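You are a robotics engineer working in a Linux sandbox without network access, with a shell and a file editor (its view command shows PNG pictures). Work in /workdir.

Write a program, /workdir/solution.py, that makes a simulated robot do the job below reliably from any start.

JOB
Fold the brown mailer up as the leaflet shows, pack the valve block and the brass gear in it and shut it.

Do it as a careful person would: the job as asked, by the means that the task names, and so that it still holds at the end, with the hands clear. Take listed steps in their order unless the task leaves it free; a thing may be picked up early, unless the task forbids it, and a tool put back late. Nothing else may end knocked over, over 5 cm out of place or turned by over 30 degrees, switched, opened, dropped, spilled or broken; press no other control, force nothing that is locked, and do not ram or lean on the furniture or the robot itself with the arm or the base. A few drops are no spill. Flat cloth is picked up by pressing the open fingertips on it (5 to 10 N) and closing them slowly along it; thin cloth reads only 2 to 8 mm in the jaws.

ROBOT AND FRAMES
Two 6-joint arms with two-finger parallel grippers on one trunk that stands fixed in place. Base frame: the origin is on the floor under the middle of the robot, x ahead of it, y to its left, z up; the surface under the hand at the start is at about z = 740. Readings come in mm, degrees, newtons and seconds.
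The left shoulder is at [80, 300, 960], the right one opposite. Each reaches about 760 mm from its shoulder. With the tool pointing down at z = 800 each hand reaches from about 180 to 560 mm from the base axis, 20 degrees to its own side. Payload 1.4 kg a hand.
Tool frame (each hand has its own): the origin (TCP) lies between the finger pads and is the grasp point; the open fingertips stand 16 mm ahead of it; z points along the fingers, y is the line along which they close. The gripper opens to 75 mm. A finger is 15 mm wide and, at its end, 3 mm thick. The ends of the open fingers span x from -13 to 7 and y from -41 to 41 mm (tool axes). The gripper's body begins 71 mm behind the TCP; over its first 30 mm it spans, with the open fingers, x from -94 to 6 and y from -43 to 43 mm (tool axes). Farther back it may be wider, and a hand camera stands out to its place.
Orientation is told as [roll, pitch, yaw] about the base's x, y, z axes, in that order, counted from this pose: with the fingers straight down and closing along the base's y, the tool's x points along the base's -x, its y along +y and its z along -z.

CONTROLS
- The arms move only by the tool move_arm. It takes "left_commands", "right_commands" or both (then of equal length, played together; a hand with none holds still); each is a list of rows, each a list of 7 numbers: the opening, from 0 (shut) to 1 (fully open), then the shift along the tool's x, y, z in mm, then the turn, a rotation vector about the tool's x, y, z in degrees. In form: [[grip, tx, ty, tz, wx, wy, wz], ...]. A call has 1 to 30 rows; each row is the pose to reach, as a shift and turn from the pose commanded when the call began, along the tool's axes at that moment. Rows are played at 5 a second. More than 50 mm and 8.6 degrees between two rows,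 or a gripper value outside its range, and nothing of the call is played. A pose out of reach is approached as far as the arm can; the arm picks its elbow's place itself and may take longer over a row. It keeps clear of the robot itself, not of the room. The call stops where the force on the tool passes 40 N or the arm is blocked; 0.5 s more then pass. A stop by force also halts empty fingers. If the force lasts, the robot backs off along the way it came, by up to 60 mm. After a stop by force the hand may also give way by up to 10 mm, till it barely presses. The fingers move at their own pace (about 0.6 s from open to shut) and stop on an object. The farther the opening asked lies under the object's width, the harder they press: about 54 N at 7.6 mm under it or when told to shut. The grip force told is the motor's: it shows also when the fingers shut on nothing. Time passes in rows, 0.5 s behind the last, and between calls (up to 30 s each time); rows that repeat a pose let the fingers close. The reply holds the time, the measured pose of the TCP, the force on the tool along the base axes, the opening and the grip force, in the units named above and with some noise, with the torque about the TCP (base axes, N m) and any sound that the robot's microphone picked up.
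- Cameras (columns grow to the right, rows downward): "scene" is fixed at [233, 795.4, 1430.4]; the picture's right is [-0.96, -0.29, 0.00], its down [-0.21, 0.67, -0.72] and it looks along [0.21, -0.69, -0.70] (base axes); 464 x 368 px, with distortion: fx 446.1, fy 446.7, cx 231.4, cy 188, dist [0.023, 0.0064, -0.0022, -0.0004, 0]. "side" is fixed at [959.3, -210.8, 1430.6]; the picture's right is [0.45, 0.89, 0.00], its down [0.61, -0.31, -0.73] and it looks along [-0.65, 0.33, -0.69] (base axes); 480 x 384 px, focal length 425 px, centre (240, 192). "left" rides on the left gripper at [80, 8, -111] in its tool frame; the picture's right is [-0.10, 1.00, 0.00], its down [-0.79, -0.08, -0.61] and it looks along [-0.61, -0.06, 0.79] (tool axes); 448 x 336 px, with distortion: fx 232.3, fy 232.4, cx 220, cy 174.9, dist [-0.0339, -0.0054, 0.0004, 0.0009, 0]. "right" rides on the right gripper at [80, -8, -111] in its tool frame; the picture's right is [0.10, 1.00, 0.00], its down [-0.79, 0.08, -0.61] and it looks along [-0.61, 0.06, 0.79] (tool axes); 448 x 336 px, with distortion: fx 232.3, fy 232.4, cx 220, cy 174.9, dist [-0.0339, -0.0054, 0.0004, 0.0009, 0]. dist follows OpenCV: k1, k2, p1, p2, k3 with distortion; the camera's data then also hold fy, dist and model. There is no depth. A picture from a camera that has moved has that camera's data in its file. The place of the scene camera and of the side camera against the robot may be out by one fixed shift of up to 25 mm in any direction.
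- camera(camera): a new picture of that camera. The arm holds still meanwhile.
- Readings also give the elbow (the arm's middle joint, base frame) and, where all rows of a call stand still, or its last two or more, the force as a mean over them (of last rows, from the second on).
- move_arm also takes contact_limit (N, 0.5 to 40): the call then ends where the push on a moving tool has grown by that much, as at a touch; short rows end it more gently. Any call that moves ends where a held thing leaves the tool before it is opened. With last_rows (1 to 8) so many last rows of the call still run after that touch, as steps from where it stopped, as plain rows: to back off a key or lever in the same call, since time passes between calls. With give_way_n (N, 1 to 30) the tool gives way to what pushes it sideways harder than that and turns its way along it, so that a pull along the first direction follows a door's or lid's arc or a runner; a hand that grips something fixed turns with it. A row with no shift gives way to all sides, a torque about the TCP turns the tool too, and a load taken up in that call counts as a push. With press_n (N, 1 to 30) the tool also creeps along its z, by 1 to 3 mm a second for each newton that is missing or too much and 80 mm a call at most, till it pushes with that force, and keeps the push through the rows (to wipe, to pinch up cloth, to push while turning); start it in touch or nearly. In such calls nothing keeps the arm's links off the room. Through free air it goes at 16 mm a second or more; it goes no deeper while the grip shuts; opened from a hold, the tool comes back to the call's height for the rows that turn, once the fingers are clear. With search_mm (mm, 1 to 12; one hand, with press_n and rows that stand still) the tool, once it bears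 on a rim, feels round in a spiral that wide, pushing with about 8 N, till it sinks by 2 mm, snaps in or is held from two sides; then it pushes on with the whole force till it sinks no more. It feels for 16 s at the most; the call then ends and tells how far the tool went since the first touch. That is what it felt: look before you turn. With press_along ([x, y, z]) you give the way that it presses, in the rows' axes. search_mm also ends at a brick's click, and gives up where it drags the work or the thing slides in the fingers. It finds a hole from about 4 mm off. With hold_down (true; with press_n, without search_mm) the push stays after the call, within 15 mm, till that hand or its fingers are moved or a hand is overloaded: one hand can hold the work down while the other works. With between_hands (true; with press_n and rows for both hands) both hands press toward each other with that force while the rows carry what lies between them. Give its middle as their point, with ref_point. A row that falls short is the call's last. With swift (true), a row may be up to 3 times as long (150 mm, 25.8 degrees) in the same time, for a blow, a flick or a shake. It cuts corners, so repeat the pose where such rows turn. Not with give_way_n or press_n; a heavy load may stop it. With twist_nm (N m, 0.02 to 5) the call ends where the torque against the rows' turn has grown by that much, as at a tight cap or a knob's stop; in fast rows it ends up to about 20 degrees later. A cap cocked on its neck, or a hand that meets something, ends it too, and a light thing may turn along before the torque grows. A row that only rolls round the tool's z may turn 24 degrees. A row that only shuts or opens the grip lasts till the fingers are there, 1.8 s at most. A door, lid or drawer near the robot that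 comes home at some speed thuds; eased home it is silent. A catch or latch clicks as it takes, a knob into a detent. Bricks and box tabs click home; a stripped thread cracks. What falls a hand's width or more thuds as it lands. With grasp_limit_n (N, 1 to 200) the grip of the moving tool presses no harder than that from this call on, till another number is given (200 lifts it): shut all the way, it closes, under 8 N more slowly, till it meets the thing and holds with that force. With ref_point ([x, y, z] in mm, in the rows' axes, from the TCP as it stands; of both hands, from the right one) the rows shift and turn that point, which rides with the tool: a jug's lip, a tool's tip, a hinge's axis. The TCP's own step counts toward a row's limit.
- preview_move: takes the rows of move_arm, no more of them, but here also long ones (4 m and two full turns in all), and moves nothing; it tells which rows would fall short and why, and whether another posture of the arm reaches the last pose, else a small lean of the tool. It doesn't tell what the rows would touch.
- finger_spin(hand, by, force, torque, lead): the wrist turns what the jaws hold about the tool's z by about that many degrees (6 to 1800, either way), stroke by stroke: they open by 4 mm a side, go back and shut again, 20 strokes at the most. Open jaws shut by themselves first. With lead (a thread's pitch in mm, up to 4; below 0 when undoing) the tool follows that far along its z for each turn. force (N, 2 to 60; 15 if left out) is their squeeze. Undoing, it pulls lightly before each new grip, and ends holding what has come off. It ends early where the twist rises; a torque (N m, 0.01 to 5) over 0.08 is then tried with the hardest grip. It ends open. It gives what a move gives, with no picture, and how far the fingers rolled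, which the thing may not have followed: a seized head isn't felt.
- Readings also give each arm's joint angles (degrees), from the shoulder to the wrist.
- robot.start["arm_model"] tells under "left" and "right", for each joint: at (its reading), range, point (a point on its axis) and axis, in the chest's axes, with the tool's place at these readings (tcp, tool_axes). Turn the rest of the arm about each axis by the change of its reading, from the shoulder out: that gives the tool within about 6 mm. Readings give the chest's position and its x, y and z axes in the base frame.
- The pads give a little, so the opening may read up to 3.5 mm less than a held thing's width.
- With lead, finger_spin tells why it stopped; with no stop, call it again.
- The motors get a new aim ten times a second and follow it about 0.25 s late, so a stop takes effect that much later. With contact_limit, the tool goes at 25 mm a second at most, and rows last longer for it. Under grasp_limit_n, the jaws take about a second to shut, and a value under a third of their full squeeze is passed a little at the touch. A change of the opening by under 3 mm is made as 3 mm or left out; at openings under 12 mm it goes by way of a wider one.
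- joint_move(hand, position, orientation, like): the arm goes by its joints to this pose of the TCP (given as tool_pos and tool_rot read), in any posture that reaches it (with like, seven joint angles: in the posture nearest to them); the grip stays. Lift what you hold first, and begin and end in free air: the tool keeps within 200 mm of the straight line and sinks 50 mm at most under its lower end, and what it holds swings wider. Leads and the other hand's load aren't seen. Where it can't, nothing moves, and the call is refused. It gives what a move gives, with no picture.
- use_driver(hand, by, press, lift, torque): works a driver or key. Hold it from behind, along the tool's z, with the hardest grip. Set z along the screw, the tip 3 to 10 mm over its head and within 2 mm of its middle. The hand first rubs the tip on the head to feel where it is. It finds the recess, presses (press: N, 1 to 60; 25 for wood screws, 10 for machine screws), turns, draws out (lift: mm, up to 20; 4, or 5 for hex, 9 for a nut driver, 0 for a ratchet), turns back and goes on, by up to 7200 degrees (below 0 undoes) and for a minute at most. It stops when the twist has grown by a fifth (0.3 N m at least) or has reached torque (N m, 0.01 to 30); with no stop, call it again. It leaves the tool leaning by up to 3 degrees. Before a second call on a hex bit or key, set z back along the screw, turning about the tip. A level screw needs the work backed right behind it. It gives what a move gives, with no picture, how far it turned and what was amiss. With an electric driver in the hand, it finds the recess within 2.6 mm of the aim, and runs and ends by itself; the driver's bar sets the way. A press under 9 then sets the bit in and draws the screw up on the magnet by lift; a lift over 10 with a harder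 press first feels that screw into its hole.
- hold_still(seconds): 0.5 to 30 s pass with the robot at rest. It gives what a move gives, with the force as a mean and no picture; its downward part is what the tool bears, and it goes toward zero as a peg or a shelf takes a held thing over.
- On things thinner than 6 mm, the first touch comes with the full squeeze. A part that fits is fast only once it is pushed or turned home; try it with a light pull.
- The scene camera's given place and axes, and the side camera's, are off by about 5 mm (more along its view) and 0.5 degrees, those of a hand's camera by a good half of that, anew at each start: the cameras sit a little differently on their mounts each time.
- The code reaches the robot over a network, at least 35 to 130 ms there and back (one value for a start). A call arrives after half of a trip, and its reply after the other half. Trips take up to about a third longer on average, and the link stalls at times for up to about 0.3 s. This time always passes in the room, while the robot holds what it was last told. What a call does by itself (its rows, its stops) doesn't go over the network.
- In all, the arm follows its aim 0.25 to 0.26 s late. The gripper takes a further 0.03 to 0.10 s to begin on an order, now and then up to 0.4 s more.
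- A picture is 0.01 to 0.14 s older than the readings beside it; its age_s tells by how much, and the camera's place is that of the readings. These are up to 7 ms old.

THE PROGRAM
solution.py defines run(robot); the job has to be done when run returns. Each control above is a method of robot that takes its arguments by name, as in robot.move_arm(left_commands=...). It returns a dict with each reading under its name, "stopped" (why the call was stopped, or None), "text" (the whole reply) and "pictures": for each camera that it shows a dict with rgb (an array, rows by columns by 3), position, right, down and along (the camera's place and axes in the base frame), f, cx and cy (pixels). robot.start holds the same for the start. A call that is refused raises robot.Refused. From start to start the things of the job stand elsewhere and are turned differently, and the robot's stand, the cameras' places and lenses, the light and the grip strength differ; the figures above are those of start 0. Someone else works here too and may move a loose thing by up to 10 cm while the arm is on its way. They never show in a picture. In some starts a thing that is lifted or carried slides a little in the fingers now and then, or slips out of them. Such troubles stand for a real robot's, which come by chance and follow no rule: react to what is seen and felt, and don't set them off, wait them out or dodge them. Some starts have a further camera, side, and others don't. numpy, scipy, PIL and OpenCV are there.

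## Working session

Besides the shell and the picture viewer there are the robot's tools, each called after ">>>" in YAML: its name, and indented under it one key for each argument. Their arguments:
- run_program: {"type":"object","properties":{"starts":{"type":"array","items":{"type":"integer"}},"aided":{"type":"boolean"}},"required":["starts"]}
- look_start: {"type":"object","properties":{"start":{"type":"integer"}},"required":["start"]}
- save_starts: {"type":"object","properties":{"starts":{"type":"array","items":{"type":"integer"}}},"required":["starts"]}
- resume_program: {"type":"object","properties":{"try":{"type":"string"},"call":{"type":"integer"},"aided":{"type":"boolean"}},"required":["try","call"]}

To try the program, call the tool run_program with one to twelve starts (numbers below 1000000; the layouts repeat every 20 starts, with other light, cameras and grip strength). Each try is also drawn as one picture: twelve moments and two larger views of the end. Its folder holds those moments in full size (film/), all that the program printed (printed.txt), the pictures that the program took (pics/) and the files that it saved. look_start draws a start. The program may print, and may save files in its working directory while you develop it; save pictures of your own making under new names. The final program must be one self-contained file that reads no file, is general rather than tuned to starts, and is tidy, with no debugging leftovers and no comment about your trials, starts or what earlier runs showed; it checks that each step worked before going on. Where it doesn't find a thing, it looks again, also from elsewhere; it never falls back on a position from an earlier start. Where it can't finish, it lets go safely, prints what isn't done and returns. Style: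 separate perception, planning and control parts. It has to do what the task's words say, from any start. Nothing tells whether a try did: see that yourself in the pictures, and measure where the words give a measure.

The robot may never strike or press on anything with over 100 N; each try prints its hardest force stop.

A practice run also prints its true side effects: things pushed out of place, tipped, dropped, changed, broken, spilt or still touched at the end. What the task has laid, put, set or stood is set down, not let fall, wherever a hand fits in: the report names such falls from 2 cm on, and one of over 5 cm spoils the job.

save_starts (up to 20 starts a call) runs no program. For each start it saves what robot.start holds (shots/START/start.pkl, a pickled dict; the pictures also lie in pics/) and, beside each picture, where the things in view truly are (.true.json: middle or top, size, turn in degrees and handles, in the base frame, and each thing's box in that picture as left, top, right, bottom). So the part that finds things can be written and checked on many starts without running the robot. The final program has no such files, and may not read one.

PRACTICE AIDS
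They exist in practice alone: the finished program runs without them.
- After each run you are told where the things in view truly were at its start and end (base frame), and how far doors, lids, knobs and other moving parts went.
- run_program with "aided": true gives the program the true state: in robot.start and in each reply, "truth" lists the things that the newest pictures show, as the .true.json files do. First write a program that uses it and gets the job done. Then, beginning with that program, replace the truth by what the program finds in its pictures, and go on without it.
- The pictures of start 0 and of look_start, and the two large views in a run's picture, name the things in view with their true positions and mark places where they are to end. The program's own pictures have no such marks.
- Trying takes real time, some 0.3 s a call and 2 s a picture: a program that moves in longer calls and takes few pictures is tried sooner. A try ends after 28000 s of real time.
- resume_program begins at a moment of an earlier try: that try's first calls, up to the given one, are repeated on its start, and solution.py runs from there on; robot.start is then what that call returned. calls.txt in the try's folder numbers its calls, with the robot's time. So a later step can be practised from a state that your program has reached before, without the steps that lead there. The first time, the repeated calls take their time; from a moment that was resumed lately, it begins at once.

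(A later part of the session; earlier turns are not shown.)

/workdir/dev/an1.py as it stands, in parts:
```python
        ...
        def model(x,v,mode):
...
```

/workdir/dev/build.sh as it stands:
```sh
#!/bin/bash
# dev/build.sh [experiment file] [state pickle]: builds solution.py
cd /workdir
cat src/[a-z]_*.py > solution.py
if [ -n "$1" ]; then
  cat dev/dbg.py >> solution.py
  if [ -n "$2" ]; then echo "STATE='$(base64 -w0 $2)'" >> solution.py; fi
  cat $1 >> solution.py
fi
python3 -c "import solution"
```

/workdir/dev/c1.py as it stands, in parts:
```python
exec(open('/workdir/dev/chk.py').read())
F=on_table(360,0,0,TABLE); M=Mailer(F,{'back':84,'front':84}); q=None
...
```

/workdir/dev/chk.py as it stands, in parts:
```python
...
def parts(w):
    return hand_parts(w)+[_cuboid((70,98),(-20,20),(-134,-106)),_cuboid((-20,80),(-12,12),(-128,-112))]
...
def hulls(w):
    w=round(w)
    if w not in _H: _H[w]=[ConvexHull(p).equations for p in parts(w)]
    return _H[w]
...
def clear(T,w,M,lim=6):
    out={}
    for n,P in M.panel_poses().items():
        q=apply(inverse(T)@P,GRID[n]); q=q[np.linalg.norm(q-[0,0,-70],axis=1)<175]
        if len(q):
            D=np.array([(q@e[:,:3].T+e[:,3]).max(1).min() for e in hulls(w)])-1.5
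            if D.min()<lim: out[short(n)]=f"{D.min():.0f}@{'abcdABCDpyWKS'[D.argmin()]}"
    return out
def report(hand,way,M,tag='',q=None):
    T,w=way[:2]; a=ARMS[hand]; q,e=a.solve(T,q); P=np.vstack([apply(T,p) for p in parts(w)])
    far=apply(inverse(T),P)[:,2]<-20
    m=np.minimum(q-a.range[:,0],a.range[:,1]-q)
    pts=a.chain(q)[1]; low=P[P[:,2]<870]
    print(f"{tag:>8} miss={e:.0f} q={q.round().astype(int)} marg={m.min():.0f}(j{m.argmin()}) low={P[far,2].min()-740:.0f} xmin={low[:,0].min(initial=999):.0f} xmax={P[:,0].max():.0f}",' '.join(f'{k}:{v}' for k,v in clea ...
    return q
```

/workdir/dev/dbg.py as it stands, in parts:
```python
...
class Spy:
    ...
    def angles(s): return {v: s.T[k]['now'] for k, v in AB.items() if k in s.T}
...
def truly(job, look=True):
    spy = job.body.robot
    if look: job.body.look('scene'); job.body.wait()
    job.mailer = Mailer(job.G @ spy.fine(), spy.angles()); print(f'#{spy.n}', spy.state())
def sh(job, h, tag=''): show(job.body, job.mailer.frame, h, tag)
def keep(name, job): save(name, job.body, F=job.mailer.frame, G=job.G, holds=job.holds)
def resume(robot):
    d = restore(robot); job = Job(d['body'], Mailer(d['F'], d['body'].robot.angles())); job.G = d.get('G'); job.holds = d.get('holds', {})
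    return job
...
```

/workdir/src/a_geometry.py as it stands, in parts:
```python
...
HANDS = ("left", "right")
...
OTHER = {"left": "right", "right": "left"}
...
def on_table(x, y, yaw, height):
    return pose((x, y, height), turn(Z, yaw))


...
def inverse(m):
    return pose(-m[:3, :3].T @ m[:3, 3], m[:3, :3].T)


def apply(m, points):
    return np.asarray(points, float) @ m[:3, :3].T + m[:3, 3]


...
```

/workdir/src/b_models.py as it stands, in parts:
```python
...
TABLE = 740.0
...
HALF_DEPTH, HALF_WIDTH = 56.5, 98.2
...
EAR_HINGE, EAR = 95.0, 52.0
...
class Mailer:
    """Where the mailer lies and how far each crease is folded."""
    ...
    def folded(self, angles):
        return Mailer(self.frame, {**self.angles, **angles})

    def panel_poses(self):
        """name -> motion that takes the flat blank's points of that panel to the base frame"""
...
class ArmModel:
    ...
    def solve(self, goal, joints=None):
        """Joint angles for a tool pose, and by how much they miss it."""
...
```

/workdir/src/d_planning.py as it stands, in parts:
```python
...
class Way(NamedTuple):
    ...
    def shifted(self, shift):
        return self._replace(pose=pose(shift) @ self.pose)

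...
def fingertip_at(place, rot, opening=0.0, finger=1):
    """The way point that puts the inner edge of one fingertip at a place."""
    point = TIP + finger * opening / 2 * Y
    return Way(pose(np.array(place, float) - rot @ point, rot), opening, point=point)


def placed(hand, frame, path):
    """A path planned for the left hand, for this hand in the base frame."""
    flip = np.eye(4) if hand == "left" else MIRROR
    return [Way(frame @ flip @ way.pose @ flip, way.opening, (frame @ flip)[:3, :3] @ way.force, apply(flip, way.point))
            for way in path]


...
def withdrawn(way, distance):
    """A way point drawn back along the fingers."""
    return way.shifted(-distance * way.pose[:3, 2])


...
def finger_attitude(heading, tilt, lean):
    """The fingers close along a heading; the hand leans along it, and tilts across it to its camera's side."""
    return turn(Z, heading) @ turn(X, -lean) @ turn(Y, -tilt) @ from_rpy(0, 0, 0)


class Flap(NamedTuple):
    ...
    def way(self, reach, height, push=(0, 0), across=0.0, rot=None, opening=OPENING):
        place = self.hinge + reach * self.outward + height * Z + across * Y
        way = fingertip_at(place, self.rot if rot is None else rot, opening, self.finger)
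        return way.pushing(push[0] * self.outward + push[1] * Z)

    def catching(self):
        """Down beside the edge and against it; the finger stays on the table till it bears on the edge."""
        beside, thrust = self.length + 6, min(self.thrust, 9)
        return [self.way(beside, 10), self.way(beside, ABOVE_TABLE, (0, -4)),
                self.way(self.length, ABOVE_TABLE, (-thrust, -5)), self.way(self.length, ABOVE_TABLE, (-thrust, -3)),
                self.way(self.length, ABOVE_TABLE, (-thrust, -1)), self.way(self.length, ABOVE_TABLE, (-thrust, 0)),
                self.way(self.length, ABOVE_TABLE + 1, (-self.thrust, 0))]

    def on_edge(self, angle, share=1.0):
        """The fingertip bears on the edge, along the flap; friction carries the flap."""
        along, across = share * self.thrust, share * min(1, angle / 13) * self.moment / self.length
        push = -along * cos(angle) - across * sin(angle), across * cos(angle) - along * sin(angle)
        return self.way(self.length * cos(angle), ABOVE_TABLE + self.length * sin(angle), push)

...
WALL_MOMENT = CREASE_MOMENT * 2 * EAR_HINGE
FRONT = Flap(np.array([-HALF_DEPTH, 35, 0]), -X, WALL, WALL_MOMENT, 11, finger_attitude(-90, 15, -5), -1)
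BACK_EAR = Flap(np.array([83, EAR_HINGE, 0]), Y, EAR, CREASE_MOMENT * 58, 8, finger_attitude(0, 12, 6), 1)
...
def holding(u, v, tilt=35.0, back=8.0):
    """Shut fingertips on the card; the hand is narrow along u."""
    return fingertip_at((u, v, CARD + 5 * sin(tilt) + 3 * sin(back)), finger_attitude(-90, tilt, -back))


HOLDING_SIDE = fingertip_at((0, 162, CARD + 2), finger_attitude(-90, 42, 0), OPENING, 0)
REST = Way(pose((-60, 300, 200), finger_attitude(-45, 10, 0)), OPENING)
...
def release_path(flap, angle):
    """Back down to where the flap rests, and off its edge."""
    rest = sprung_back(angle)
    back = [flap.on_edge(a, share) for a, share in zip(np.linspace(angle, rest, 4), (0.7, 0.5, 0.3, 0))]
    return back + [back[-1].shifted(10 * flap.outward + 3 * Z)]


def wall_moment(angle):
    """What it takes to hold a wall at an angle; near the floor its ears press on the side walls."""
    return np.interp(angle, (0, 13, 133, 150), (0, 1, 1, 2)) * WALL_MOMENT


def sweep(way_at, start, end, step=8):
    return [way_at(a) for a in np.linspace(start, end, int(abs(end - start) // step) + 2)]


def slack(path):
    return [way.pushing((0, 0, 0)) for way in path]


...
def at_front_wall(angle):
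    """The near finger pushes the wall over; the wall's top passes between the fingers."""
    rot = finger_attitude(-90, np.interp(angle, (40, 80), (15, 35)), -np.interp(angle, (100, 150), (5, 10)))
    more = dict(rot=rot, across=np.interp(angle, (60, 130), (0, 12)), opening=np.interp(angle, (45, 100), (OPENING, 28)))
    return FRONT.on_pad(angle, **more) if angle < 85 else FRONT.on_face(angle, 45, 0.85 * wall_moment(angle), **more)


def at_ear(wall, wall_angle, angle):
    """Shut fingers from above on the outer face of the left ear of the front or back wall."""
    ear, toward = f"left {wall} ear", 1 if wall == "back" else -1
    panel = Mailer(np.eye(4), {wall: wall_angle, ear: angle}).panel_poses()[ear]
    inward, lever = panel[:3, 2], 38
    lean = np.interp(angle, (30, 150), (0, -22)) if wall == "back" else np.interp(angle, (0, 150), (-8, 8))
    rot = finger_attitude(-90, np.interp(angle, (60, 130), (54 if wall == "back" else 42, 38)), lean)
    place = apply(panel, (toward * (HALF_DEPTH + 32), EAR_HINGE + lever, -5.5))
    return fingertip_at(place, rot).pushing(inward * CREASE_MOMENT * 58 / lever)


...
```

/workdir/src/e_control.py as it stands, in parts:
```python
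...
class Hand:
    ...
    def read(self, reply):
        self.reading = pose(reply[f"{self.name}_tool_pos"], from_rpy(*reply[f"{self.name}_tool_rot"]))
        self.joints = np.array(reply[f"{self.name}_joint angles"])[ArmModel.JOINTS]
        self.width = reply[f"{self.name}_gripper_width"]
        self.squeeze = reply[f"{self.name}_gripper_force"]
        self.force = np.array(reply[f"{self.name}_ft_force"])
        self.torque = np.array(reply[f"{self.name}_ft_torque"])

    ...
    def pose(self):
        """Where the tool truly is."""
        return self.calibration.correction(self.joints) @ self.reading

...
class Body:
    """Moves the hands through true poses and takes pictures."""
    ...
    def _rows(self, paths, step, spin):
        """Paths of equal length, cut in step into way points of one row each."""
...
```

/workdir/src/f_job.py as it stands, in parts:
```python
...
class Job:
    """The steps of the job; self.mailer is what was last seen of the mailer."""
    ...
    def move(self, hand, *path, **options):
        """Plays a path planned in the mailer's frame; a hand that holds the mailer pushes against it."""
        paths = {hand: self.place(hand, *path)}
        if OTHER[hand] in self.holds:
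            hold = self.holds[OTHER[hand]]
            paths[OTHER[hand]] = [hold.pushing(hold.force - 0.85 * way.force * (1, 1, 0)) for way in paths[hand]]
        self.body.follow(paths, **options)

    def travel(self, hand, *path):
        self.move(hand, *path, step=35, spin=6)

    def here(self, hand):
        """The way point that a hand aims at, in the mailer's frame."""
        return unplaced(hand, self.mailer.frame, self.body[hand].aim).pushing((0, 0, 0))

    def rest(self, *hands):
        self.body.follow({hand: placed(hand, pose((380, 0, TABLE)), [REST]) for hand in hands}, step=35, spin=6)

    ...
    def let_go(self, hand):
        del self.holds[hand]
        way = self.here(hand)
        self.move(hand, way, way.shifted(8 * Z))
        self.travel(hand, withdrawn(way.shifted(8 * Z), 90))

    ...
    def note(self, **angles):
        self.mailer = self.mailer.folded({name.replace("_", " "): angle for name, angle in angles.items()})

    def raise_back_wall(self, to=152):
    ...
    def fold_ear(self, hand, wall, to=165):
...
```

>>> resume_program:
  try: "040_start17"
  call: 112
  aided: true

```text
start 17: the program ran to its end; ended at 255 s after 27 calls; force stops 1, the hardest at 40 N; side effects: mailer is still touched; picture: runs/041_start17/film.png
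truly, at the start (base frame, mm): brown mailer middle [379.0, 4.0, 741.0], turned -98.0 degrees; valve block middle [484.0, 325.0, 748.0], turned -75.0 degrees; brown mailer inside top [383.0, 3.0, 743.0], turned -98.0 degrees; brass gear middle [558.0, -288.0, 748.0], turned 89.0 degrees; brown mailer right inner wall middle [351.0, -194.0, 741.0], turned to 0.0 degrees (shut 90.0, open 0.0); brown mailer left inner wall middle [406.0, 201.0, 741.0], turned to 0.0 degrees (shut 90.0, open 0.0); brown mailer right wall top middle [356.0, -160.0, 741.0], turned to 0.0 degrees (shut 90.0, open 0.0); brown mailer left wall top middle [402.0, 167.0, 741.0], turned to 0.0 degrees (shut 90.0, open 0.0); brown mailer right outer wall middle [360.0, -125.0, 741.0], turned to -0.0 degrees (shut 90.0, open 0.0); brown mailer right front ear middle [276.0, -103.0, 741.0], turned to -0.0 degrees (shut 90.0, open 0.0); brown mailer left front ear middle [310.0, 135.0, 741.0], turned to -0.0 degrees (shut 90.0, open 0.0)
truly, at the end (base frame, mm): brown mailer middle [379.0, 4.0, 741.0], turned -95.0 degrees; valve block middle [484.0, 325.0, 748.0], turned -75.0 degrees; brown mailer inside top [383.0, 4.0, 743.0], turned -95.0 degrees; brass gear middle [558.0, -288.0, 748.0], turned 89.0 degrees; brown mailer front wall middle [294.0, 11.0, 754.0], turned to 24.0 degrees (shut 90.0, open 0.0); brown mailer back wall middle [447.0, -2.0, 771.0], turned to 68.7 degrees (shut 90.0, open 0.0); brown mailer left front ear middle [305.0, 130.0, 754.0], turned to 0.0 degrees (shut 90.0, open 0.0); brown mailer right outer wall middle [368.0, -126.0, 742.0], turned to 0.3 degrees (shut 90.0, open 0.0); brown mailer right back ear middle [438.0, -121.0, 769.0], turned to -5.0 degrees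 (shut 90.0, open 0.0); brown mailer right front ear middle [285.0, -109.0, 754.0], turned to 0.3 degrees (shut 90.0, open 0.0); brown mailer left outer wall middle [390.0, 134.0, 742.0], turned to 0.3 degrees (shut 90.0, open 0.0); brown mailer right wall top middle [365.0, -160.0, 742.0], turned to -0.2 degrees (shut 90.0, open 0.0); brown mailer lid middle [477.0, -4.0, 852.0], turned to 0.6 degrees (shut 90.0, open 0.0); brown mailer left wall top middle [392.0, 168.0, 742.0], turned to 0.8 degrees (shut 90.0, open 0.0); brown mailer right lid wing middle [469.0, -114.0, 852.0], turned to -1.2 degrees (shut 90.0, open 0.0); brown mailer left back ear middle [457.0, 118.0, 769.0], turned to -3.4 degrees (shut 90.0, open 0.0)
truly, parts that move: brown mailer right inner wall turns from 90 (shut) to 0 (open) degrees: 0 at the start, 0 to 0.4 on the way, 0.4 at the end; brown mailer left inner wall turns from 90 (shut) to 0 (open) degrees: 0 at the start, 0 to 1 on the way, 1 at the end; brown mailer right wall top turns from 90 (shut) to 0 (open) degrees: 0 at the start, -0.2 to 0.2 on the way, -0.2 at the end; brown mailer left wall top turns from 90 (shut) to 0 (open) degrees: 0 at the start, 0 to 1.3 on the way, 0.8 at the end; brown mailer right outer wall turns from 90 (shut) to 0 (open) degrees: -0 at the start, -0 to 0.6 on the way, 0.3 at the end; brown mailer right front ear turns from 90 (shut) to 0 (open) degrees: -0 at the start, -0 to 0.3 on the way, 0.3 at the end; brown mailer left front ear turns from 90 (shut) to 0 (open) degrees: -0 at the start, -0 to -0 on the way, 0 at the end; brown mailer left outer wall turns from 90 (shut) to 0 (open) degrees: -0 at the start, -0 to 0.4 on the way, 0.3 at the end
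#121 367.4 -0.2 y-0.3 t0 F=19 B=38 lbe=27?
#124 back l tip=-2.7 65.2 34.5 err=-3.2 1.2 -2.4 P=-5.1 -7.9 -22.8 |F|=26 w=0/39 | 366.8 0.0 y-0.2 t0 F=19? B=143 L=2 lbe=-10 rbe=-10
#129 366.6 0.0 y-0.2 t0 F=19 B=73 lbe=-3 rbe=-5
#137 366.6 0.2 y-0.2 t0 F=19 B=73 lbe=-3 rbe=-5
SAVED s6 137
#139 EXTRA {'stops so far': '1, the hardest at 40 N'} stopped in row 14 (right hand): the force on the tool passed its limit at 40 N (the readings are from after the stop); the commanded pose is now the measured one
~~~~~~~~^^^^^^^^^^^^^^^^^^^^^^^^^^^^^^^^^^^^^^^^^^^^^^^^^^^^^^^^^^^^^^^^^^^^^^^^^^^^^^^^^^^^^^^^^^^^
  File "solution.py", line 812, in move
    self.body.follow(paths, **options)
    ~~~~~~~~~~~~~~~~^^^^^^^^^^^^^^^^^^
  File "solution.py", line 758, in follow
    self._send(self.robot.move_arm, paths, **arguments, **options)
    ~~~~~~~~~~^^^^^^^^^^^^^^^^^^^^^^^^^^^^^^^^^^^^^^^^^^^^^^^^^^^^
  File "solution.py", line 744, in _send
    raise Trouble(f"a move did not get through ({reason})")
sol.Trouble: a move did not get through (stopped in row 14 (right hand): the force on the tool passed its limit at 40 N (the readings are from after the stop); the commanded pose is now the measured one)
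```

View /workdir/runs/041_start17/film.png

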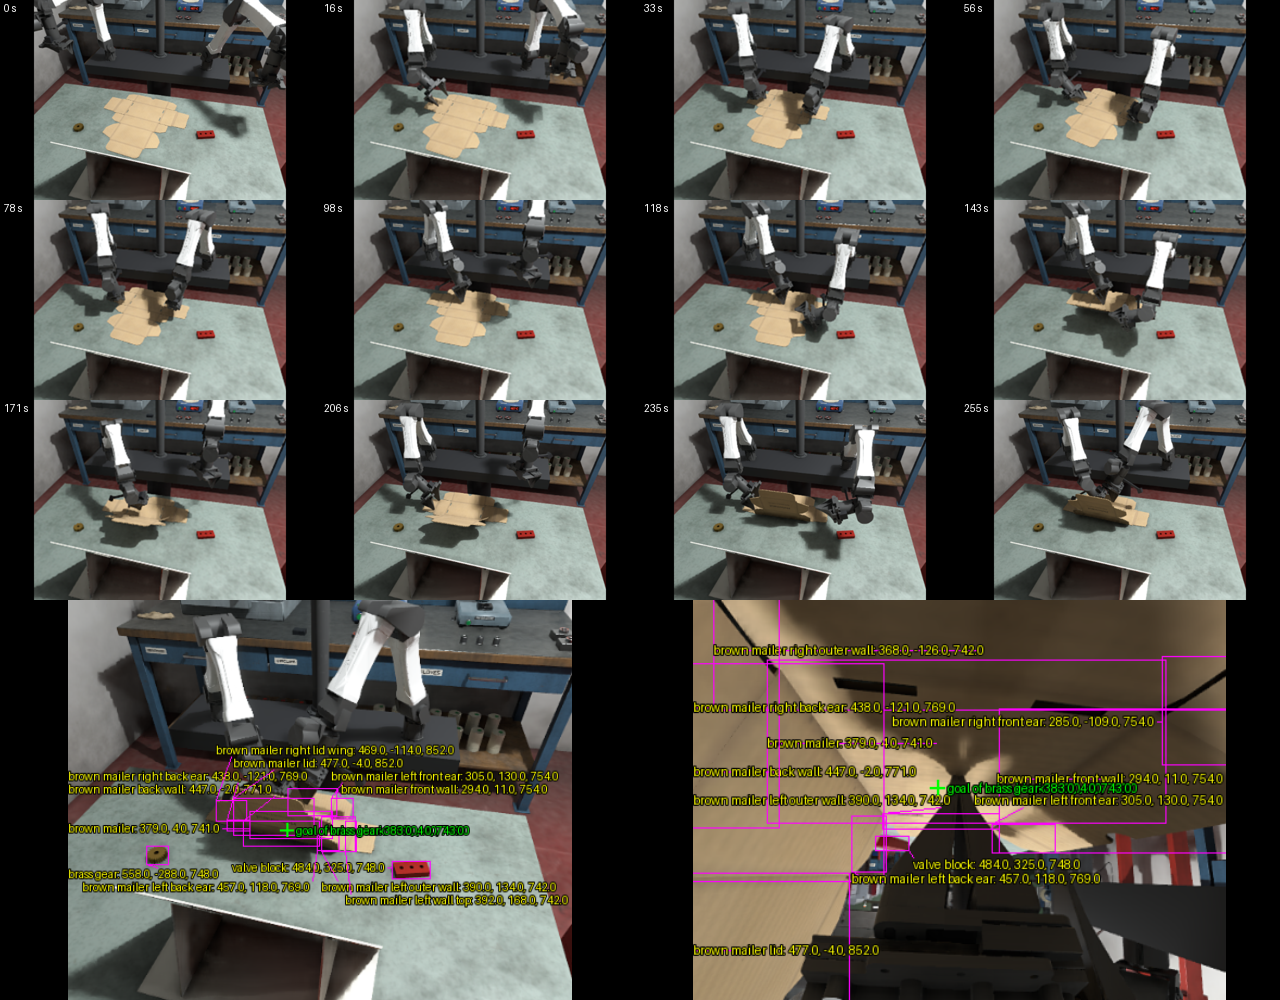

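```bash
cd /workdir; tail -30 runs/041_start17/calls.txt | cut -c1-220; head -c 1500 runs/041_start17/printed.txt; ls runs/041_start17/film
```

```text
110 192.9 s move_arm
111 193.0 s camera
112 194.1 s hold_still
113 195.8 s move_arm
114 197.0 s move_arm
115 198.2 s move_arm
116 200.4 s move_arm
117 201.4 s move_arm
118 203.5 s move_arm
119 205.5 s move_arm
120 205.6 s camera
121 206.7 s hold_still
122 211.1 s move_arm
123 217.8 s move_arm
124 224.2 s move_arm
125 230.9 s move_arm
126 232.9 s move_arm
127 234.5 s move_arm
128 234.6 s camera
129 235.7 s hold_still
130 237.5 s move_arm
131 238.8 s move_arm
132 242.5 s move_arm
133 243.7 s move_arm
134 245.5 s move_arm
135 247.3 s move_arm
136 247.4 s camera
137 248.5 s hold_still
138 251.3 s move_arm
139 254.7 s move_arm
#121 367.4 -0.2 y-0.3 t0 F=19 B=38 lbe=27?
#124 back l tip=-2.7 65.2 34.5 err=-3.2 1.2 -2.4 P=-5.1 -7.9 -22.8 |F|=26 w=0/39 | 366.8 0.0 y-0.2 t0 F=19? B=143 L=2 lbe=-10 rbe=-10
#129 366.6 0.0 y-0.2 t0 F=19 B=73 lbe=-3 rbe=-5
#137 366.6 0.2 y-0.2 t0 F=19 B=73 lbe=-3 rbe=-5
SAVED s6 137
#139 EXTRA {'stops so far': '1, the hardest at 40 N'} stopped in row 14 (right hand): the force on the tool passed its limit at 40 N (the readings are from after the stop); the commanded pose is now the measured one
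~~~~~~~~^^^^^^^^^^^^^^^^^^^^^^^^^^^^^^^^^^^^^^^^^^^^^^^^^^^^^^^^^^^^^^^^^^^^^^^^^^^^^^^^^^^^^^^^^^^^
  File "solution.py", line 812, in move
    self.body.follow(paths, **options)
    ~~~~~~~~~~~~~~~~^^^^^^^^^^^^^^^^^^
  File "solution.py", line 758, in follow
    self._send(self.robot.move_arm, paths, **arguments, **options)
    ~~~~~~~~~~^^^^^^^^^^^^^^^^^^^^^^^^^^^^^^^^^^^^^^^^^^^^^^^^^^^^
  File "solution.py", line 744, in _send
    raise Trouble(f"a move did not get through ({reason})")
sol.Trouble: a move did not get through (stopped in row 14 (right hand): the force on the tool passed its limit at 40 N (the readings are from after the stop); the commanded pose is now the measured one)

00_0s.png
01_16s.png
02_33s.png
03_56s.png
04_78s.png
05_98s.png
06_118s.png
07_143s.png
08_171s.png
09_206s.png
10_235s.png
11_255s.png
```

```bash
cd /workdir
cat >> dev/chk.py <<'EOF'
def apart(a,b):
    """least gap between two hands (ways in the base frame)"""
    from scipy.spatial import Delaunay
    best=(999,)
    for x,y in ((a,b),(b,a)):
        for i,p in enumerate(parts(x.opening)):
            t=np.linspace(0,1,7)[:,None,None,None]; pts=(p[:,None]*t+p[None]*(1-t)).reshape(-1,3)
            q=apply(inverse(y.pose)@x.pose,pts)
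            for j,e in enumerate(hulls(y.opening)):
                best=min(best,((q@e[:,:3].T+e[:,3]).max(1).min().round(),'abcdABCDpyWKS'[i],'abcdABCDpyWKS'[j]))
    return best
EOF
cat > dev/c2.py <<'EOF'
exec(open('/workdir/dev/chk.py').read())
F=on_table(365,0,0,TABLE); M=Mailer(F,{'back':39}); q=None
R=lambda w,A,t,q=None,h='left': report(h,placed(h,F,[w])[0],M.folded(A),t,q)
FRONT=FRONT._replace(hinge=np.array([-HALF_DEPTH,22,0]))
for hold in (holding(35,-15,30,-20),holding(38,-10,35,-22),holding(38,0,35,-22)):
    R(hold,{},'hold',None,'right'); H=placed('right',F,[hold])[0]
    print([apart(H,placed('left',F,[w])[0]) for w in [FRONT.on_edge(a) for a in (0,50,90)]+[at_front_wall(a) for a in (45,60,90,120,152)]])
EOF
python3 dev/c2.py
```

```text
    hold miss=0 q=[ 33  60  69  50  55 -51] marg=38(j3) low=39 xmin=383 xmax=505 floor:-1@A
[(np.float64(36.0), 'y', 'c'), (np.float64(28.0), 'y', 'd'), (np.float64(-2.0), 'c', 'y'), (np.float64(26.0), 'y', 'c'), (np.float64(29.0), 'y', 'c'), (np.float64(27.0), 'c', 'y'), (np.float64(18.0), 'c', 'y'), (np.float64(7.0), 'y', 'c')]
    hold miss=0 q=[ 31  59  71  47  49 -52] marg=41(j3) low=36 xmin=387 xmax=513 floor:-2@A lid:4@y
[(np.float64(42.0), 'y', 'c'), (np.float64(34.0), 'y', 'd'), (np.float64(5.0), 'y', 'd'), (np.float64(35.0), 'c', 'y'), (np.float64(38.0), 'c', 'y'), (np.float64(37.0), 'c', 'y'), (np.float64(27.0), 'd', 'y'), (np.float64(16.0), 'c', 'y')]
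    hold miss=0 q=[ 30  58  73  47  49 -53] marg=41(j3) low=36 xmin=387 xmax=513 floor:-2@A back:6@y lid:4@y
[(np.float64(44.0), 'y', 'c'), (np.float64(35.0), 'y', 'd'), (np.float64(7.0), 'c', 'y'), (np.float64(36.0), 'y', 'c'), (np.float64(39.0), 'd', 'y'), (np.float64(37.0), 'c', 'y'), (np.float64(29.0), 'c', 'y'), (np.float64(16.0), 'c', 'y')]
```

```bash
cd /workdir; sed -i 's/FRONT = Flap(np.array(\[-HALF_DEPTH, 35, 0\])/FRONT = Flap(np.array([-HALF_DEPTH, 24, 0])/; s/across=np.interp(angle, (60, 130), (0, 12))/across=np.interp(angle, (70, 130), (0, 22))/' src/d_planning.py
cat > dev/x10.py <<'EOF'
def main(robot):
    job = resume(robot); body = job.body; spy = body.robot
    print(job.holds.keys(), job.here('left').pose[:3, 3], job.here('right').pose[:3, 3])
    if 'right' in job.holds: job.let_go('right')
    job.rest('left'); H = holding(36, -8, 35, -20); job.travel('right', withdrawn(H, 90).shifted((-30, 0, 20))); job.hold('right', H, 16); truly(job); sh(job, 'right', 'hold')
    flap = FRONT._replace(thrust=10)
    job.travel('left', flap.way(flap.length + 6, 80), flap.way(flap.length + 6, 20))
    job.move('left', *flap.catching(), step=4); sh(job, 'left', 'caught'); sh(job, 'right')
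    for a, b in ((0, 30), (30, 50), (50, 65), (65, 80)):
        job.move('left', *sweep(flap.on_edge, a, b, 6), step=4); sh(job, 'left', b)
    sh(job, 'right')
    job.move('left', *release_path(flap, 80)); truly(job)
    start = job.mailer.angles['front']; entry = slack([at_front_wall(start)])[0]
    job.move('left', entry.shifted(-10 * X), entry)
    for a, b in ((start, 50), (50, 80), (80, 110), (110, 135), (135, 150)): job.move('left', *sweep(at_front_wall, a, b)); sh(job, 'left', b); sh(job, 'right')
    job.move('left', *slack(sweep(at_front_wall, 150, 85)))
    job.travel('left', job.here('left').shifted(-8 * X), job.here('left').shifted((-8, 10, 70))); job.let_go('right'); truly(job); keep('s6', job)
EOF
dev/build.sh dev/x10.py runs/037_start17/s3.pkl
```

```text
(no output)
```

>>> resume_program:
  try: "037_start17"
  call: 97
  aided: true

```text
start 17: the program ran to its end; ended at 213 s after 27 calls; force stops 0; side effects: none; picture: runs/042_start17/film.png
truly, at the start (base frame, mm): brown mailer middle [379.0, 4.0, 741.0], turned -98.0 degrees; valve block middle [484.0, 325.0, 748.0], turned -75.0 degrees; brown mailer inside top [383.0, 3.0, 743.0], turned -98.0 degrees; brass gear middle [558.0, -288.0, 748.0], turned 89.0 degrees; brown mailer right inner wall middle [351.0, -194.0, 741.0], turned to 0.0 degrees (shut 90.0, open 0.0); brown mailer left inner wall middle [406.0, 201.0, 741.0], turned to 0.0 degrees (shut 90.0, open 0.0); brown mailer right wall top middle [356.0, -160.0, 741.0], turned to 0.0 degrees (shut 90.0, open 0.0); brown mailer left wall top middle [402.0, 167.0, 741.0], turned to 0.0 degrees (shut 90.0, open 0.0); brown mailer right outer wall middle [360.0, -125.0, 741.0], turned to -0.0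 degrees (shut 90.0, open 0.0); brown mailer right front ear middle [276.0, -103.0, 741.0], turned to -0.0 degrees (shut 90.0, open 0.0); brown mailer left front ear middle [310.0, 135.0, 741.0], turned to -0.0 degrees (shut 90.0, open 0.0)
truly, at the end (base frame, mm): brown mailer middle [367.0, 1.0, 742.0], turned -90.0 degrees; valve block middle [484.0, 325.0, 748.0], turned -75.0 degrees; brown mailer inside top [371.0, 1.0, 743.0], turned -90.0 degrees; brass gear middle [558.0, -288.0, 748.0], turned 89.0 degrees; brown mailer back wall middle [448.0, 0.0, 761.0], turned to 38.2 degrees (shut 90.0, open 0.0); brown mailer right back ear middle [446.0, -120.0, 760.0], turned to 0.0 degrees (shut 90.0, open 0.0); brown mailer right lid wing middle [515.0, -111.0, 815.0], turned to 0.0 degrees (shut 90.0, open 0.0); brown mailer lid middle [516.0, -1.0, 814.0], turned to -0.0 degrees (shut 90.0, open 0.0); brown mailer front wall middle [305.0, 1.0, 772.0], turned to 80.5 degrees (shut 90.0, open 0.0); brown mailer left front ear middle [296.0, 119.0, 770.0], turned to -23.4 degrees (shut 90.0, open 0.0); brown mailer right outer wall middle [365.0, -129.0, 742.0], turned to 0.0 degrees (shut 90.0, open 0.0); brown mailer right wall top middle [365.0, -164.0, 742.0], turned to 0.2 degrees (shut 90.0, open 0.0); brown mailer tuck flap middle [581.0, -1.0, 865.0], turned to -1.1 degrees (shut 90.0, open 0.0); brown mailer left outer wall middle [368.0, 131.0, 742.0], turned to 0.0 degrees (shut 90.0, open 0.0); brown mailer right front ear middle [294.0, -117.0, 770.0], turned to -23.4 degrees (shut 90.0, open 0.0); brown mailer left back ear middle [441.0, 117.0, 769.0], turned to 27.1 degrees (shut 90.0, open 0.0)
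truly, parts that move: brown mailer right inner wall turns from 90 (shut) to 0 (open) degrees: 0 at the start, 0 to 0 on the way, 0 at the end; brown mailer left inner wall turns from 90 (shut) to 0 (open) degrees: 0 at the start, 0 to 0 on the way, 0 at the end; brown mailer right wall top turns from 90 (shut) to 0 (open) degrees: 0 at the start, 0 to 0.2 on the way, 0.2 at the end; brown mailer left wall top turns from 90 (shut) to 0 (open) degrees: 0 at the start, 0 to 0.2 on the way, 0.2 at the end; brown mailer right outer wall turns from 90 (shut) to 0 (open) degrees: -0 at the start, -0 to -0 on the way, 0 at the end; brown mailer right front ear turns from 90 (shut) to 0 (open) degrees: -0 at the start, -30.8 to -0 on the way, -23.4 at the end; brown mailer left front ear turns from 90 (shut) to 0 (open) degrees: -0 at the start, -30.8 to -0 on the way, -23.4 at the end; brown mailer left outer wall turns from 90 (shut) to 0 (open) degrees: -0 at the start, -0 to -0 on the way, 0 at the end
dict_keys([]) [-28.6 162.2 115.9] [-26.7 161.1 115.9]
#103 367.4 -0.6 y-0.3 t0 B=39 lbe=27
#103 hold r tip=34.2 4.9 0.2 err=-1.8 -3.1 -4.7 P=-1.9 5.3 -23.7 |F|=26 w=0/39 | 367.4 -0.6 y-0.3 t0 B=39 lbe=27
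#105 caught l tip=-116.1 27.4 3.5 err=3.1 3.4 0.5 P=8.9 2.6 1.0 |F|=9 w=75/0 | 367.2 -0.4 y-0.6 t0 B=39 lbe=27
#105  r tip=27.3 3.9 -3.3 err=-8.7 -4.1 -8.1 P=-9.2 5.6 -22.8 |F|=27 w=0/40 | 367.2 -0.4 y-0.6 t0 B=39 lbe=27
#106 30 l tip=-107.3 28.1 34.8 err=3.5 4.1 1.4 P=12.8 0.2 1.7 |F|=12 w=75/0 | 367.2 -0.4 y-0.6 t0 F=30 B=39 lbe=27
#107 50 l tip=-93.1 28.8 51.7 err=3.7 4.8 1.7 P=11.9 -2.8 -4.8 |F|=13 w=75/0 | 367.2 -0.4 y-0.6 t0 F=52 B=39 lbe=27
#108 65 l tip=-79.0 29.5 59.7 err=4.0 5.5 0.9 P=11.4 -3.0 -10.9 |F|=16 w=75/0 | 367.2 -0.4 y-0.6 t0 F=68 B=39 lbe=27
#109 80 l tip=-64.1 29.7 63.3 err=3.3 5.7 -0.4 P=7.5 -3.9 -16.8 |F|=18 w=75/0 | 367.2 -0.4 y-0.6 t0 F=83 B=39 lbe=27
#109  r tip=28.8 4.3 -1.8 err=-7.2 -3.7 -6.6 P=-8.1 5.2 -25.1 |F|=28 w=0/39 | 367.2 -0.4 y-0.6 t0 F=83 B=39 lbe=27
#112 367.2 -0.4 y-0.6 t0 F=38 B=39 lbe=27
#114 50 l tip=-79.4 21.7 35.4 err=18.6 -2.3 3.4 P=-0.0 1.0 3.2 |F|=3 w=71/1 | 367.2 -0.4 y-0.6 t0 F=65 B=39 lbe=27
#114  r tip=29.1 3.9 -1.9 err=-7.0 -4.0 -6.7 P=-9.0 5.0 -25.8 |F|=29 w=0/39 | 367.2 -0.4 y-0.6 t0 F=65 B=39 lbe=27
#115 80 l tip=-60.3 25.8 49.0 err=8.6 -1.9 3.3 P=1.3 3.6 2.5 |F|=5 w=45/2 | 367.2 -0.2 y-0.6 t0 F=86 B=38 lbe=27
#115  r tip=29.3 4.2 -1.6 err=-6.9 -3.8 -6.4 P=-7.4 6.5 -25.9 |F|=29 w=0/39 | 367.2 -0.2 y-0.6 t0 F=86 B=38 lbe=27
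#116 110 l tip=-30.0 33.1 49.4 err=12.5 -5.6 5.1 P=7.2 -0.1 -2.9 |F|=7 w=28/1 | 367.2 -0.2 y-0.6 t0 F=122 B=38 lbe=27
#116  r tip=28.8 4.2 -1.7 err=-7.4 -3.8 -6.5 P=-7.5 5.7 -25.5 |F|=29 w=0/40 | 367.2 -0.2 y-0.6 t0 F=122 B=38 lbe=27
#117 135 l tip=-17.1 41.0 39.1 err=8.6 -5.0 4.7 P=6.3 0.1 -9.9 |F|=11 w=28/2 | 367.2 -0.2 y-0.6 t0 F=139 B=38 lfe=-7 lbe=27 rfe=-7
#117  r tip=29.6 4.9 -0.8 err=-6.6 -3.1 -5.6 P=-7.9 4.0 -24.5 |F|=27 w=0/40 | 367.2 -0.2 y-0.6 t0 F=139 B=38 lfe=-7 lbe=27 rfe=-7
#118 150 l tip=-11.9 41.7 29.6 err=6.3 -4.3 4.3 P=9.2 -4.4 -26.8 |F|=28 w=28/2 | 367.0 -0.2 y-0.6 t0 F=149 B=38 lfe=-31 lbe=27 rfe=-31
#118  r tip=29.2 4.3 -1.8 err=-6.9 -3.6 -6.6 P=-6.9 5.9 -23.2 |F|=26 w=0/40 | 367.0 -0.2 y-0.6 t0 F=149 B=38 lfe=-31 lbe=27 rfe=-31
#124 366.6 0.6 y-0.3 t0 F=80 B=38 lfe=-23 lbe=27 rfe=-23
SAVED s6 124
```

```bash
cd /workdir
python3 - <<'EOF'
import re
p='/workdir/src/d_planning.py'; s=open(p).read()
s=s.replace("(0, 13, 133, 150), (0, 1, 1, 2))","(0, 13, 133, 150), (0, 1, 1, 2.5))").replace("0.85 * wall_moment(angle), **more)","0.7 * wall_moment(angle), **more)").replace("WALL_MOMENT, 11,","WALL_MOMENT, 10,")
open(p,'w').write(s)
EOF
cat > dev/x10.py <<'EOF'
def main(robot):
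    job = resume(robot); body = job.body; spy = body.robot
    job.rest('left'); job.travel('right', job.here('right').shifted((-30, 60, 30))); job.hold('right', HOLDING_SIDE); truly(job)
    job.raise_back_wall(157); truly(job)
    job.let_go('right'); job.rest('left'); H = holding(0, 55, 25, 0); job.travel('right', withdrawn(H, 130).shifted((0, 60, 0))); job.hold('right', H, 16); truly(job); keep('s7', job)
    job.fold_ear('left', 'front'); truly(job)
    job.fold_ear('left', 'back'); truly(job)
EOF
dev/build.sh dev/x10.py runs/042_start17/s6.pkl
```

```text
(no output)
```

>>> resume_program:
  try: "042_start17"
  call: 124
  aided: true

```text
start 17: the program ran to its end; ended at 296 s after 36 calls; force stops 0; side effects: mailer is still touched; picture: runs/043_start17/film.png
truly, at the start (base frame, mm): brown mailer middle [379.0, 4.0, 741.0], turned -98.0 degrees; valve block middle [484.0, 325.0, 748.0], turned -75.0 degrees; brown mailer inside top [383.0, 3.0, 743.0], turned -98.0 degrees; brass gear middle [558.0, -288.0, 748.0], turned 89.0 degrees; brown mailer right inner wall middle [351.0, -194.0, 741.0], turned to 0.0 degrees (shut 90.0, open 0.0); brown mailer left inner wall middle [406.0, 201.0, 741.0], turned to 0.0 degrees (shut 90.0, open 0.0); brown mailer right wall top middle [356.0, -160.0, 741.0], turned to 0.0 degrees (shut 90.0, open 0.0); brown mailer left wall top middle [402.0, 167.0, 741.0], turned to 0.0 degrees (shut 90.0, open 0.0); brown mailer right outer wall middle [360.0, -125.0, 741.0], turned to -0.0 degrees (shut 90.0, open 0.0); brown mailer right front ear middle [276.0, -103.0, 741.0], turned to -0.0 degrees (shut 90.0, open 0.0); brown mailer left front ear middle [310.0, 135.0, 741.0],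 turned to -0.0 degrees (shut 90.0, open 0.0)
truly, at the end (base frame, mm): brown mailer middle [367.0, 1.0, 741.0], turned -91.0 degrees; valve block middle [484.0, 325.0, 748.0], turned -75.0 degrees; brown mailer inside top [371.0, 1.0, 743.0], turned -91.0 degrees; brass gear middle [558.0, -288.0, 748.0], turned 89.0 degrees; brown mailer right outer wall middle [366.0, -129.0, 742.0], turned to 0.0 degrees (shut 90.0, open 0.0); brown mailer right front ear middle [292.0, -116.0, 768.0], turned to -23.4 degrees (shut 90.0, open 0.0); brown mailer front wall middle [303.0, 2.0, 772.0], turned to 76.2 degrees (shut 90.0, open 0.0); brown mailer right back ear middle [441.0, -119.0, 766.0], turned to -9.1 degrees (shut 90.0, open 0.0); brown mailer back wall middle [439.0, 1.0, 769.0], turned to 60.0 degrees (shut 90.0, open 0.0); brown mailer right wall top middle [365.0, -164.0, 742.0], turned to -0.5 degrees (shut 90.0, open 0.0); brown mailer left inner wall middle [369.0, 200.0, 743.0], turned to 1.2 degrees (shut 90.0, open 0.0); brown mailer left wall top middle [368.0, 166.0, 742.0], turned to 1.1 degrees (shut 90.0, open 0.0); brown mailer left back ear middle [418.0, 100.0, 780.0], turned to 80.3 degrees (shut 90.0, open 0.0); brown mailer left outer wall middle [368.0, 131.0, 741.0], turned to -0.0 degrees (shut 90.0, open 0.0); brown mailer left lid wing middle [475.0, 108.0, 849.0], turned to 25.6 degrees (shut 90.0, open 0.0); brown mailer left front ear middle [328.0, 97.0, 777.0], turned to 90.0 degrees (shut 90.0, open 0.0)
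truly, parts that move: brown mailer right inner wall turns from 90 (shut) to 0 (open) degrees: 0 at the start, 0 to 0.6 on the way, 0.5 at the end; brown mailer left inner wall turns from 90 (shut) to 0 (open) degrees: 0 at the start, 0 to 1.2 on the way, 1.2 at the end; brown mailer right wall top turns from 90 (shut) to 0 (open) degrees: 0 at the start, -0.5 to 0.2 on the way, -0.5 at the end; brown mailer left wall top turns from 90 (shut) to 0 (open) degrees: 0 at the start, 0 to 1.1 on the way, 1.1 at the end; brown mailer right outer wall turns from 90 (shut) to 0 (open) degrees: -0 at the start, -0 to 0.7 on the way, 0 at the end; brown mailer right front ear turns from 90 (shut) to 0 (open) degrees: -0 at the start, -30.8 to -0 on the way, -23.4 at the end; brown mailer left front ear turns from 90 (shut) to 0 (open) degrees: -0 at the start, -30.8 to 168.2 on the way, 90 at the end; brown mailer left outer wall turns from 90 (shut) to 0 (open) degrees: 0 at the start, 0 to 0 on the way, -0 at the end
#130 366.6 0.6 y-0.3 t0 F=80 B=38 lfe=-23 lbe=27? rfe=-23
#134 back l tip=-6.1 64.7 29.3 err=-3.8 0.7 -2.5 P=-6.5 -7.1 -26.6 |F|=30 w=0/39 | 366.4 1.0 y-0.2 t0 F=80? B=148 L=2 lfe=-23 lbe=-23 rfe=-23 rbe=-22
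#139 366.0 1.0 y-0.2 t0 F=80 B=79 lfe=-23? lbe=-4 rfe=-23 rbe=-11
#147 366.2 1.4 y-0.1 t0 F=80 B=79 lfe=-23 lbe=-4 rfe=-23 rbe=-11
SAVED s7 147
#150 front l tip=-55.8 61.6 34.4 err=-10.3 1.5 -1.4 P=-3.1 1.0 0.7 |F|=4 w=0/40 | 366.4 1.4 y-0.3 t0 F=76 B=79 lfe=168 lbe=-4 rfe=-23 rbe=-11
#154 366.4 1.4 y-0.3 t0 F=76 B=79 lfe=90 lbe=-4? rfe=-23 rbe=-11
#156 back l tip=55.8 60.1 41.0 err=9.5 -0.1 5.0 P=2.4 -1.4 -2.2 |F|=4 w=0/40 | 366.8 1.4 y-0.6 t0 F=76 B=60 lfe=90 lbe=154 lw=26 rfe=-23 rbe=-9
#160 366.8 1.4 y-0.6 t0 F=76 B=60 lfe=90 lbe=80 lw=26 rfe=-23 rbe=-9
```

```bash
cd /workdir
cat > dev/dry.py <<'EOF'
exec(open('/workdir/dev/chk.py').read())
class FakeRobot:
    Refused=RuntimeError; start=_st
class FakeBody(Body):
    job=None; quiet=False
    def __init__(s):
        Body.__init__(s,FakeRobot()); s.k=0
        for h in HANDS: s[h].aim=placed(h,pose((380,0,TABLE)),[REST])[0]
    def follow(s,paths,step=10.,spin=5.,**o):
        import traceback
        rows=s._rows(paths,min(step,12),spin); worst={}; s.k+=1
        for i,row in enumerate(rows):
            for h,w in row.items():
                if len(rows)>1 and np.allclose(w.pose,s[h].aim.pose): continue
                H=s[h]; H.aim=w; q,e=H.model.solve(w.pose,H.aimed_joints); H.aimed_joints=H.joints=q; H.reading=w.pose; H.width=w.opening
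                P=np.vstack([apply(w.pose,p) for p in parts(w.opening)]); far=apply(inverse(w.pose),P)[:,2]<-20
                m={'reach':(-e,-1),'joint':(np.minimum(q-H.model.range[:,0],H.model.range[:,1]-q).min(),8),'table':(P[far,2].min()-740,12),'shelf':(P[P[:,2]<870][:,0].min(initial=999)-175,8)}
                if step>20:
                    m.update({k+v[-2:]:(float(v[:-2]),10) for k,v in clear(w.pose,w.opening,s.job.mailer,10).items()})
                o=s[OTHER[h]].aim
                if i%2==0 and np.linalg.norm(o.pose[:3,3]-w.pose[:3,3])<260: m['hands']=(apart(w,o)[0],20)
                for k,(v,lim) in m.items():
                    k=h[0]+':'+k.split('@')[0]
                    if v<lim and v<worst.get(k,(999,))[0]: worst[k]=(round(v),f'{i+1}/{len(rows)}')
        st=[f'{f.name}:{f.lineno}' for f in traceback.extract_stack()[:-1] if f.name not in ('move','travel','<module>')]
        if worst: print(s.k,'>'.join(st[-2:]),'T' if step>20 else 'w',worst)
    def wait(s,*a): pass
def dry(x0=365,y=0,yaw=0,**angles):
    b=FakeBody(); j=Job(b,Mailer(on_table(x0,y,yaw,TABLE))); b.job=j; j.note(**angles); j.trace=lambda *a:None
    for h in HANDS: b[h].aimed_joints=b[h].model.solve(b[h].aim.pose)[0]
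    return j
EOF
cat > dev/c2.py <<'EOF'
exec(open('/workdir/dev/dry.py').read())
j=dry(front=80,back=79,left_front_ear=-23,left_back_ear=-4)
j.fold_ear('left','front'); j.note(left_front_ear=88); j.fold_ear('left','back')
F=j.mailer.frame; M=j.mailer
R=lambda w,A,t,q=None,h='left': report(h,placed(h,F,[w])[0],M.folded(A),t,q)
def at_ear(wall, wall_angle, angle,lever,lean,tilt,along):
    ear, toward = f"left {wall} ear", 1 if wall == "back" else -1
    panel = Mailer(np.eye(4), {wall: wall_angle, ear: angle}).panel_poses()[ear]
    rot = finger_attitude(-90, np.interp(angle, (60, 130), (tilt, 38)), lean)
    place = apply(panel, (toward * (HALF_DEPTH + along), EAR_HINGE + lever, -5.5))
    return fingertip_at(place, rot)
for par in ((40,-22,50,30),(40,-15,52,30)):
  print(par)
  for a in (-30,-10,15,45,90,130,160): R(at_ear('back',82,a,*par),{'back':82,'left back ear':a},a)
EOF
python3 dev/c2.py
```

```text
1 fold_ear:97 T {'l:lfe': (4, '19/19')}
5 fold_ear:97 T {'l:lbe': (8, '15/15')}
(40, -22, 50, 30)
     -30 miss=0 q=[ 11  33 128 -13  45 -76] marg=42(j5) low=24 xmin=362 xmax=474 lbe:-4@a lw:-6@c
     -10 miss=0 q=[ 10  31 131 -14  44 -77] marg=41(j5) low=25 xmin=367 xmax=462 lbe:-4@a
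      15 miss=0 q=[ 10  28 135 -15  45 -77] marg=40(j2) low=28 xmin=352 xmax=444 lbe:-4@a
      45 miss=0 q=[ 12  25 140 -19  46 -74] marg=35(j2) low=30 xmin=334 xmax=425 lbe:-4@A
      90 miss=0 q=[ 21  22 143 -22  56 -66] marg=32(j2) low=46 xmin=315 xmax=406 lbe:2@a
     130 miss=0 q=[ 29  23 138 -18  67 -61] marg=37(j2) low=62 xmin=316 xmax=408 lbe:1@a
     160 miss=0 q=[ 30  26 133 -16  67 -60] marg=42(j2) low=60 xmin=331 xmax=423 lbe:2@a
(40, -15, 52, 30)
     -30 miss=0 q=[  9  35 121  -2  41 -76] marg=39(j4) low=21 xmin=390 xmax=482 lbe:-4@a lw:-8@c
     -10 miss=0 q=[  8  33 124  -2  41 -78] marg=39(j4) low=22 xmin=378 xmax=470 lbe:-4@a lw:-1@c
      15 miss=0 q=[  8  30 129  -4  41 -77] marg=39(j4) low=25 xmin=361 xmax=453 lbe:-4@A
      45 miss=0 q=[ 10  27 134  -8  42 -75] marg=40(j4) low=28 xmin=342 xmax=433 lbe:-2@A
      90 miss=0 q=[ 19  23 137 -11  52 -66] marg=38(j2) low=46 xmin=323 xmax=415 lbe:2@A
     130 miss=0 q=[ 27  24 131  -6  63 -60] marg=44(j2) low=66 xmin=324 xmax=417 lbe:1@a
     160 miss=0 q=[ 28  27 126  -5  64 -59] marg=49(j2) low=64 xmin=339 xmax=432 lbe:2@a lw:2@y
```

```bash
cd /workdir; python3 - <<'EOF'
p='/workdir/src/d_planning.py'; s=open(p).read()
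s=s.replace('''    inward, lever = panel[:3, 2], 38
    lean = np.interp(angle, (30, 150), (0, -22)) if wall == "back" else np.interp(angle, (0, 150), (-8, 8))
    rot = finger_attitude(-90, np.interp(angle, (60, 130), (54 if wall == "back" else 42, 38)), lean)
    place = apply(panel, (toward * (HALF_DEPTH + 32), EAR_HINGE + lever, -5.5))''','''    inward, lever = panel[:3, 2], 40
    lean = -24 if wall == "back" else np.interp(angle, (0, 150), (-8, 8))
    rot = finger_attitude(-90, np.interp(angle, (60, 130), (50 if wall == "back" else 42, 38)), lean)
    place = apply(panel, (toward * (HALF_DEPTH + 31), EAR_HINGE + lever, -np.interp(angle, (40, 90), (8, 5.5))))''')
open(p,'w').write(s)
EOF
cat > dev/x10.py <<'EOF'
def ear(job, hand, wall):
    way_at = lambda a: at_ear(wall, job.mailer.angles[wall], a)
    start = job.mailer.angles[f"{hand} {wall} ear"] - 12
    entry = slack([way_at(start)])[0]
    job.travel(hand, withdrawn(entry, 80), withdrawn(entry, 30)); job.move(hand, entry); sh(job, hand, 'in')
    for a, b in ((start, 20), (20, 60), (60, 110), (110, 157)): job.move(hand, *sweep(way_at, a, b)); sh(job, hand, b)
    job.move(hand, *slack(sweep(way_at, 157, 75)))
    job.travel(hand, withdrawn(job.here(hand), 80))
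def main(robot):
    job = resume(robot); body = job.body; spy = body.robot
    ear(job, 'left', 'back'); truly(job)
    job.fold_ear('left', 'front', 157); truly(job)
    job.let_go('right'); job.travel('right', job.here('right').shifted((0, 80, 50))); job.rest('right')
    H = holding(0, 55, 25, 0); job.travel('left', withdrawn(H, 130).shifted((0, 60, 0))); job.hold('left', H, 16); truly(job)
    job.fold_ear('right', 'back', 157); job.fold_ear('right', 'front', 157); truly(job); keep('s8', job)
EOF
dev/build.sh dev/x10.py runs/043_start17/s7.pkl
```

```text
(no output)
```

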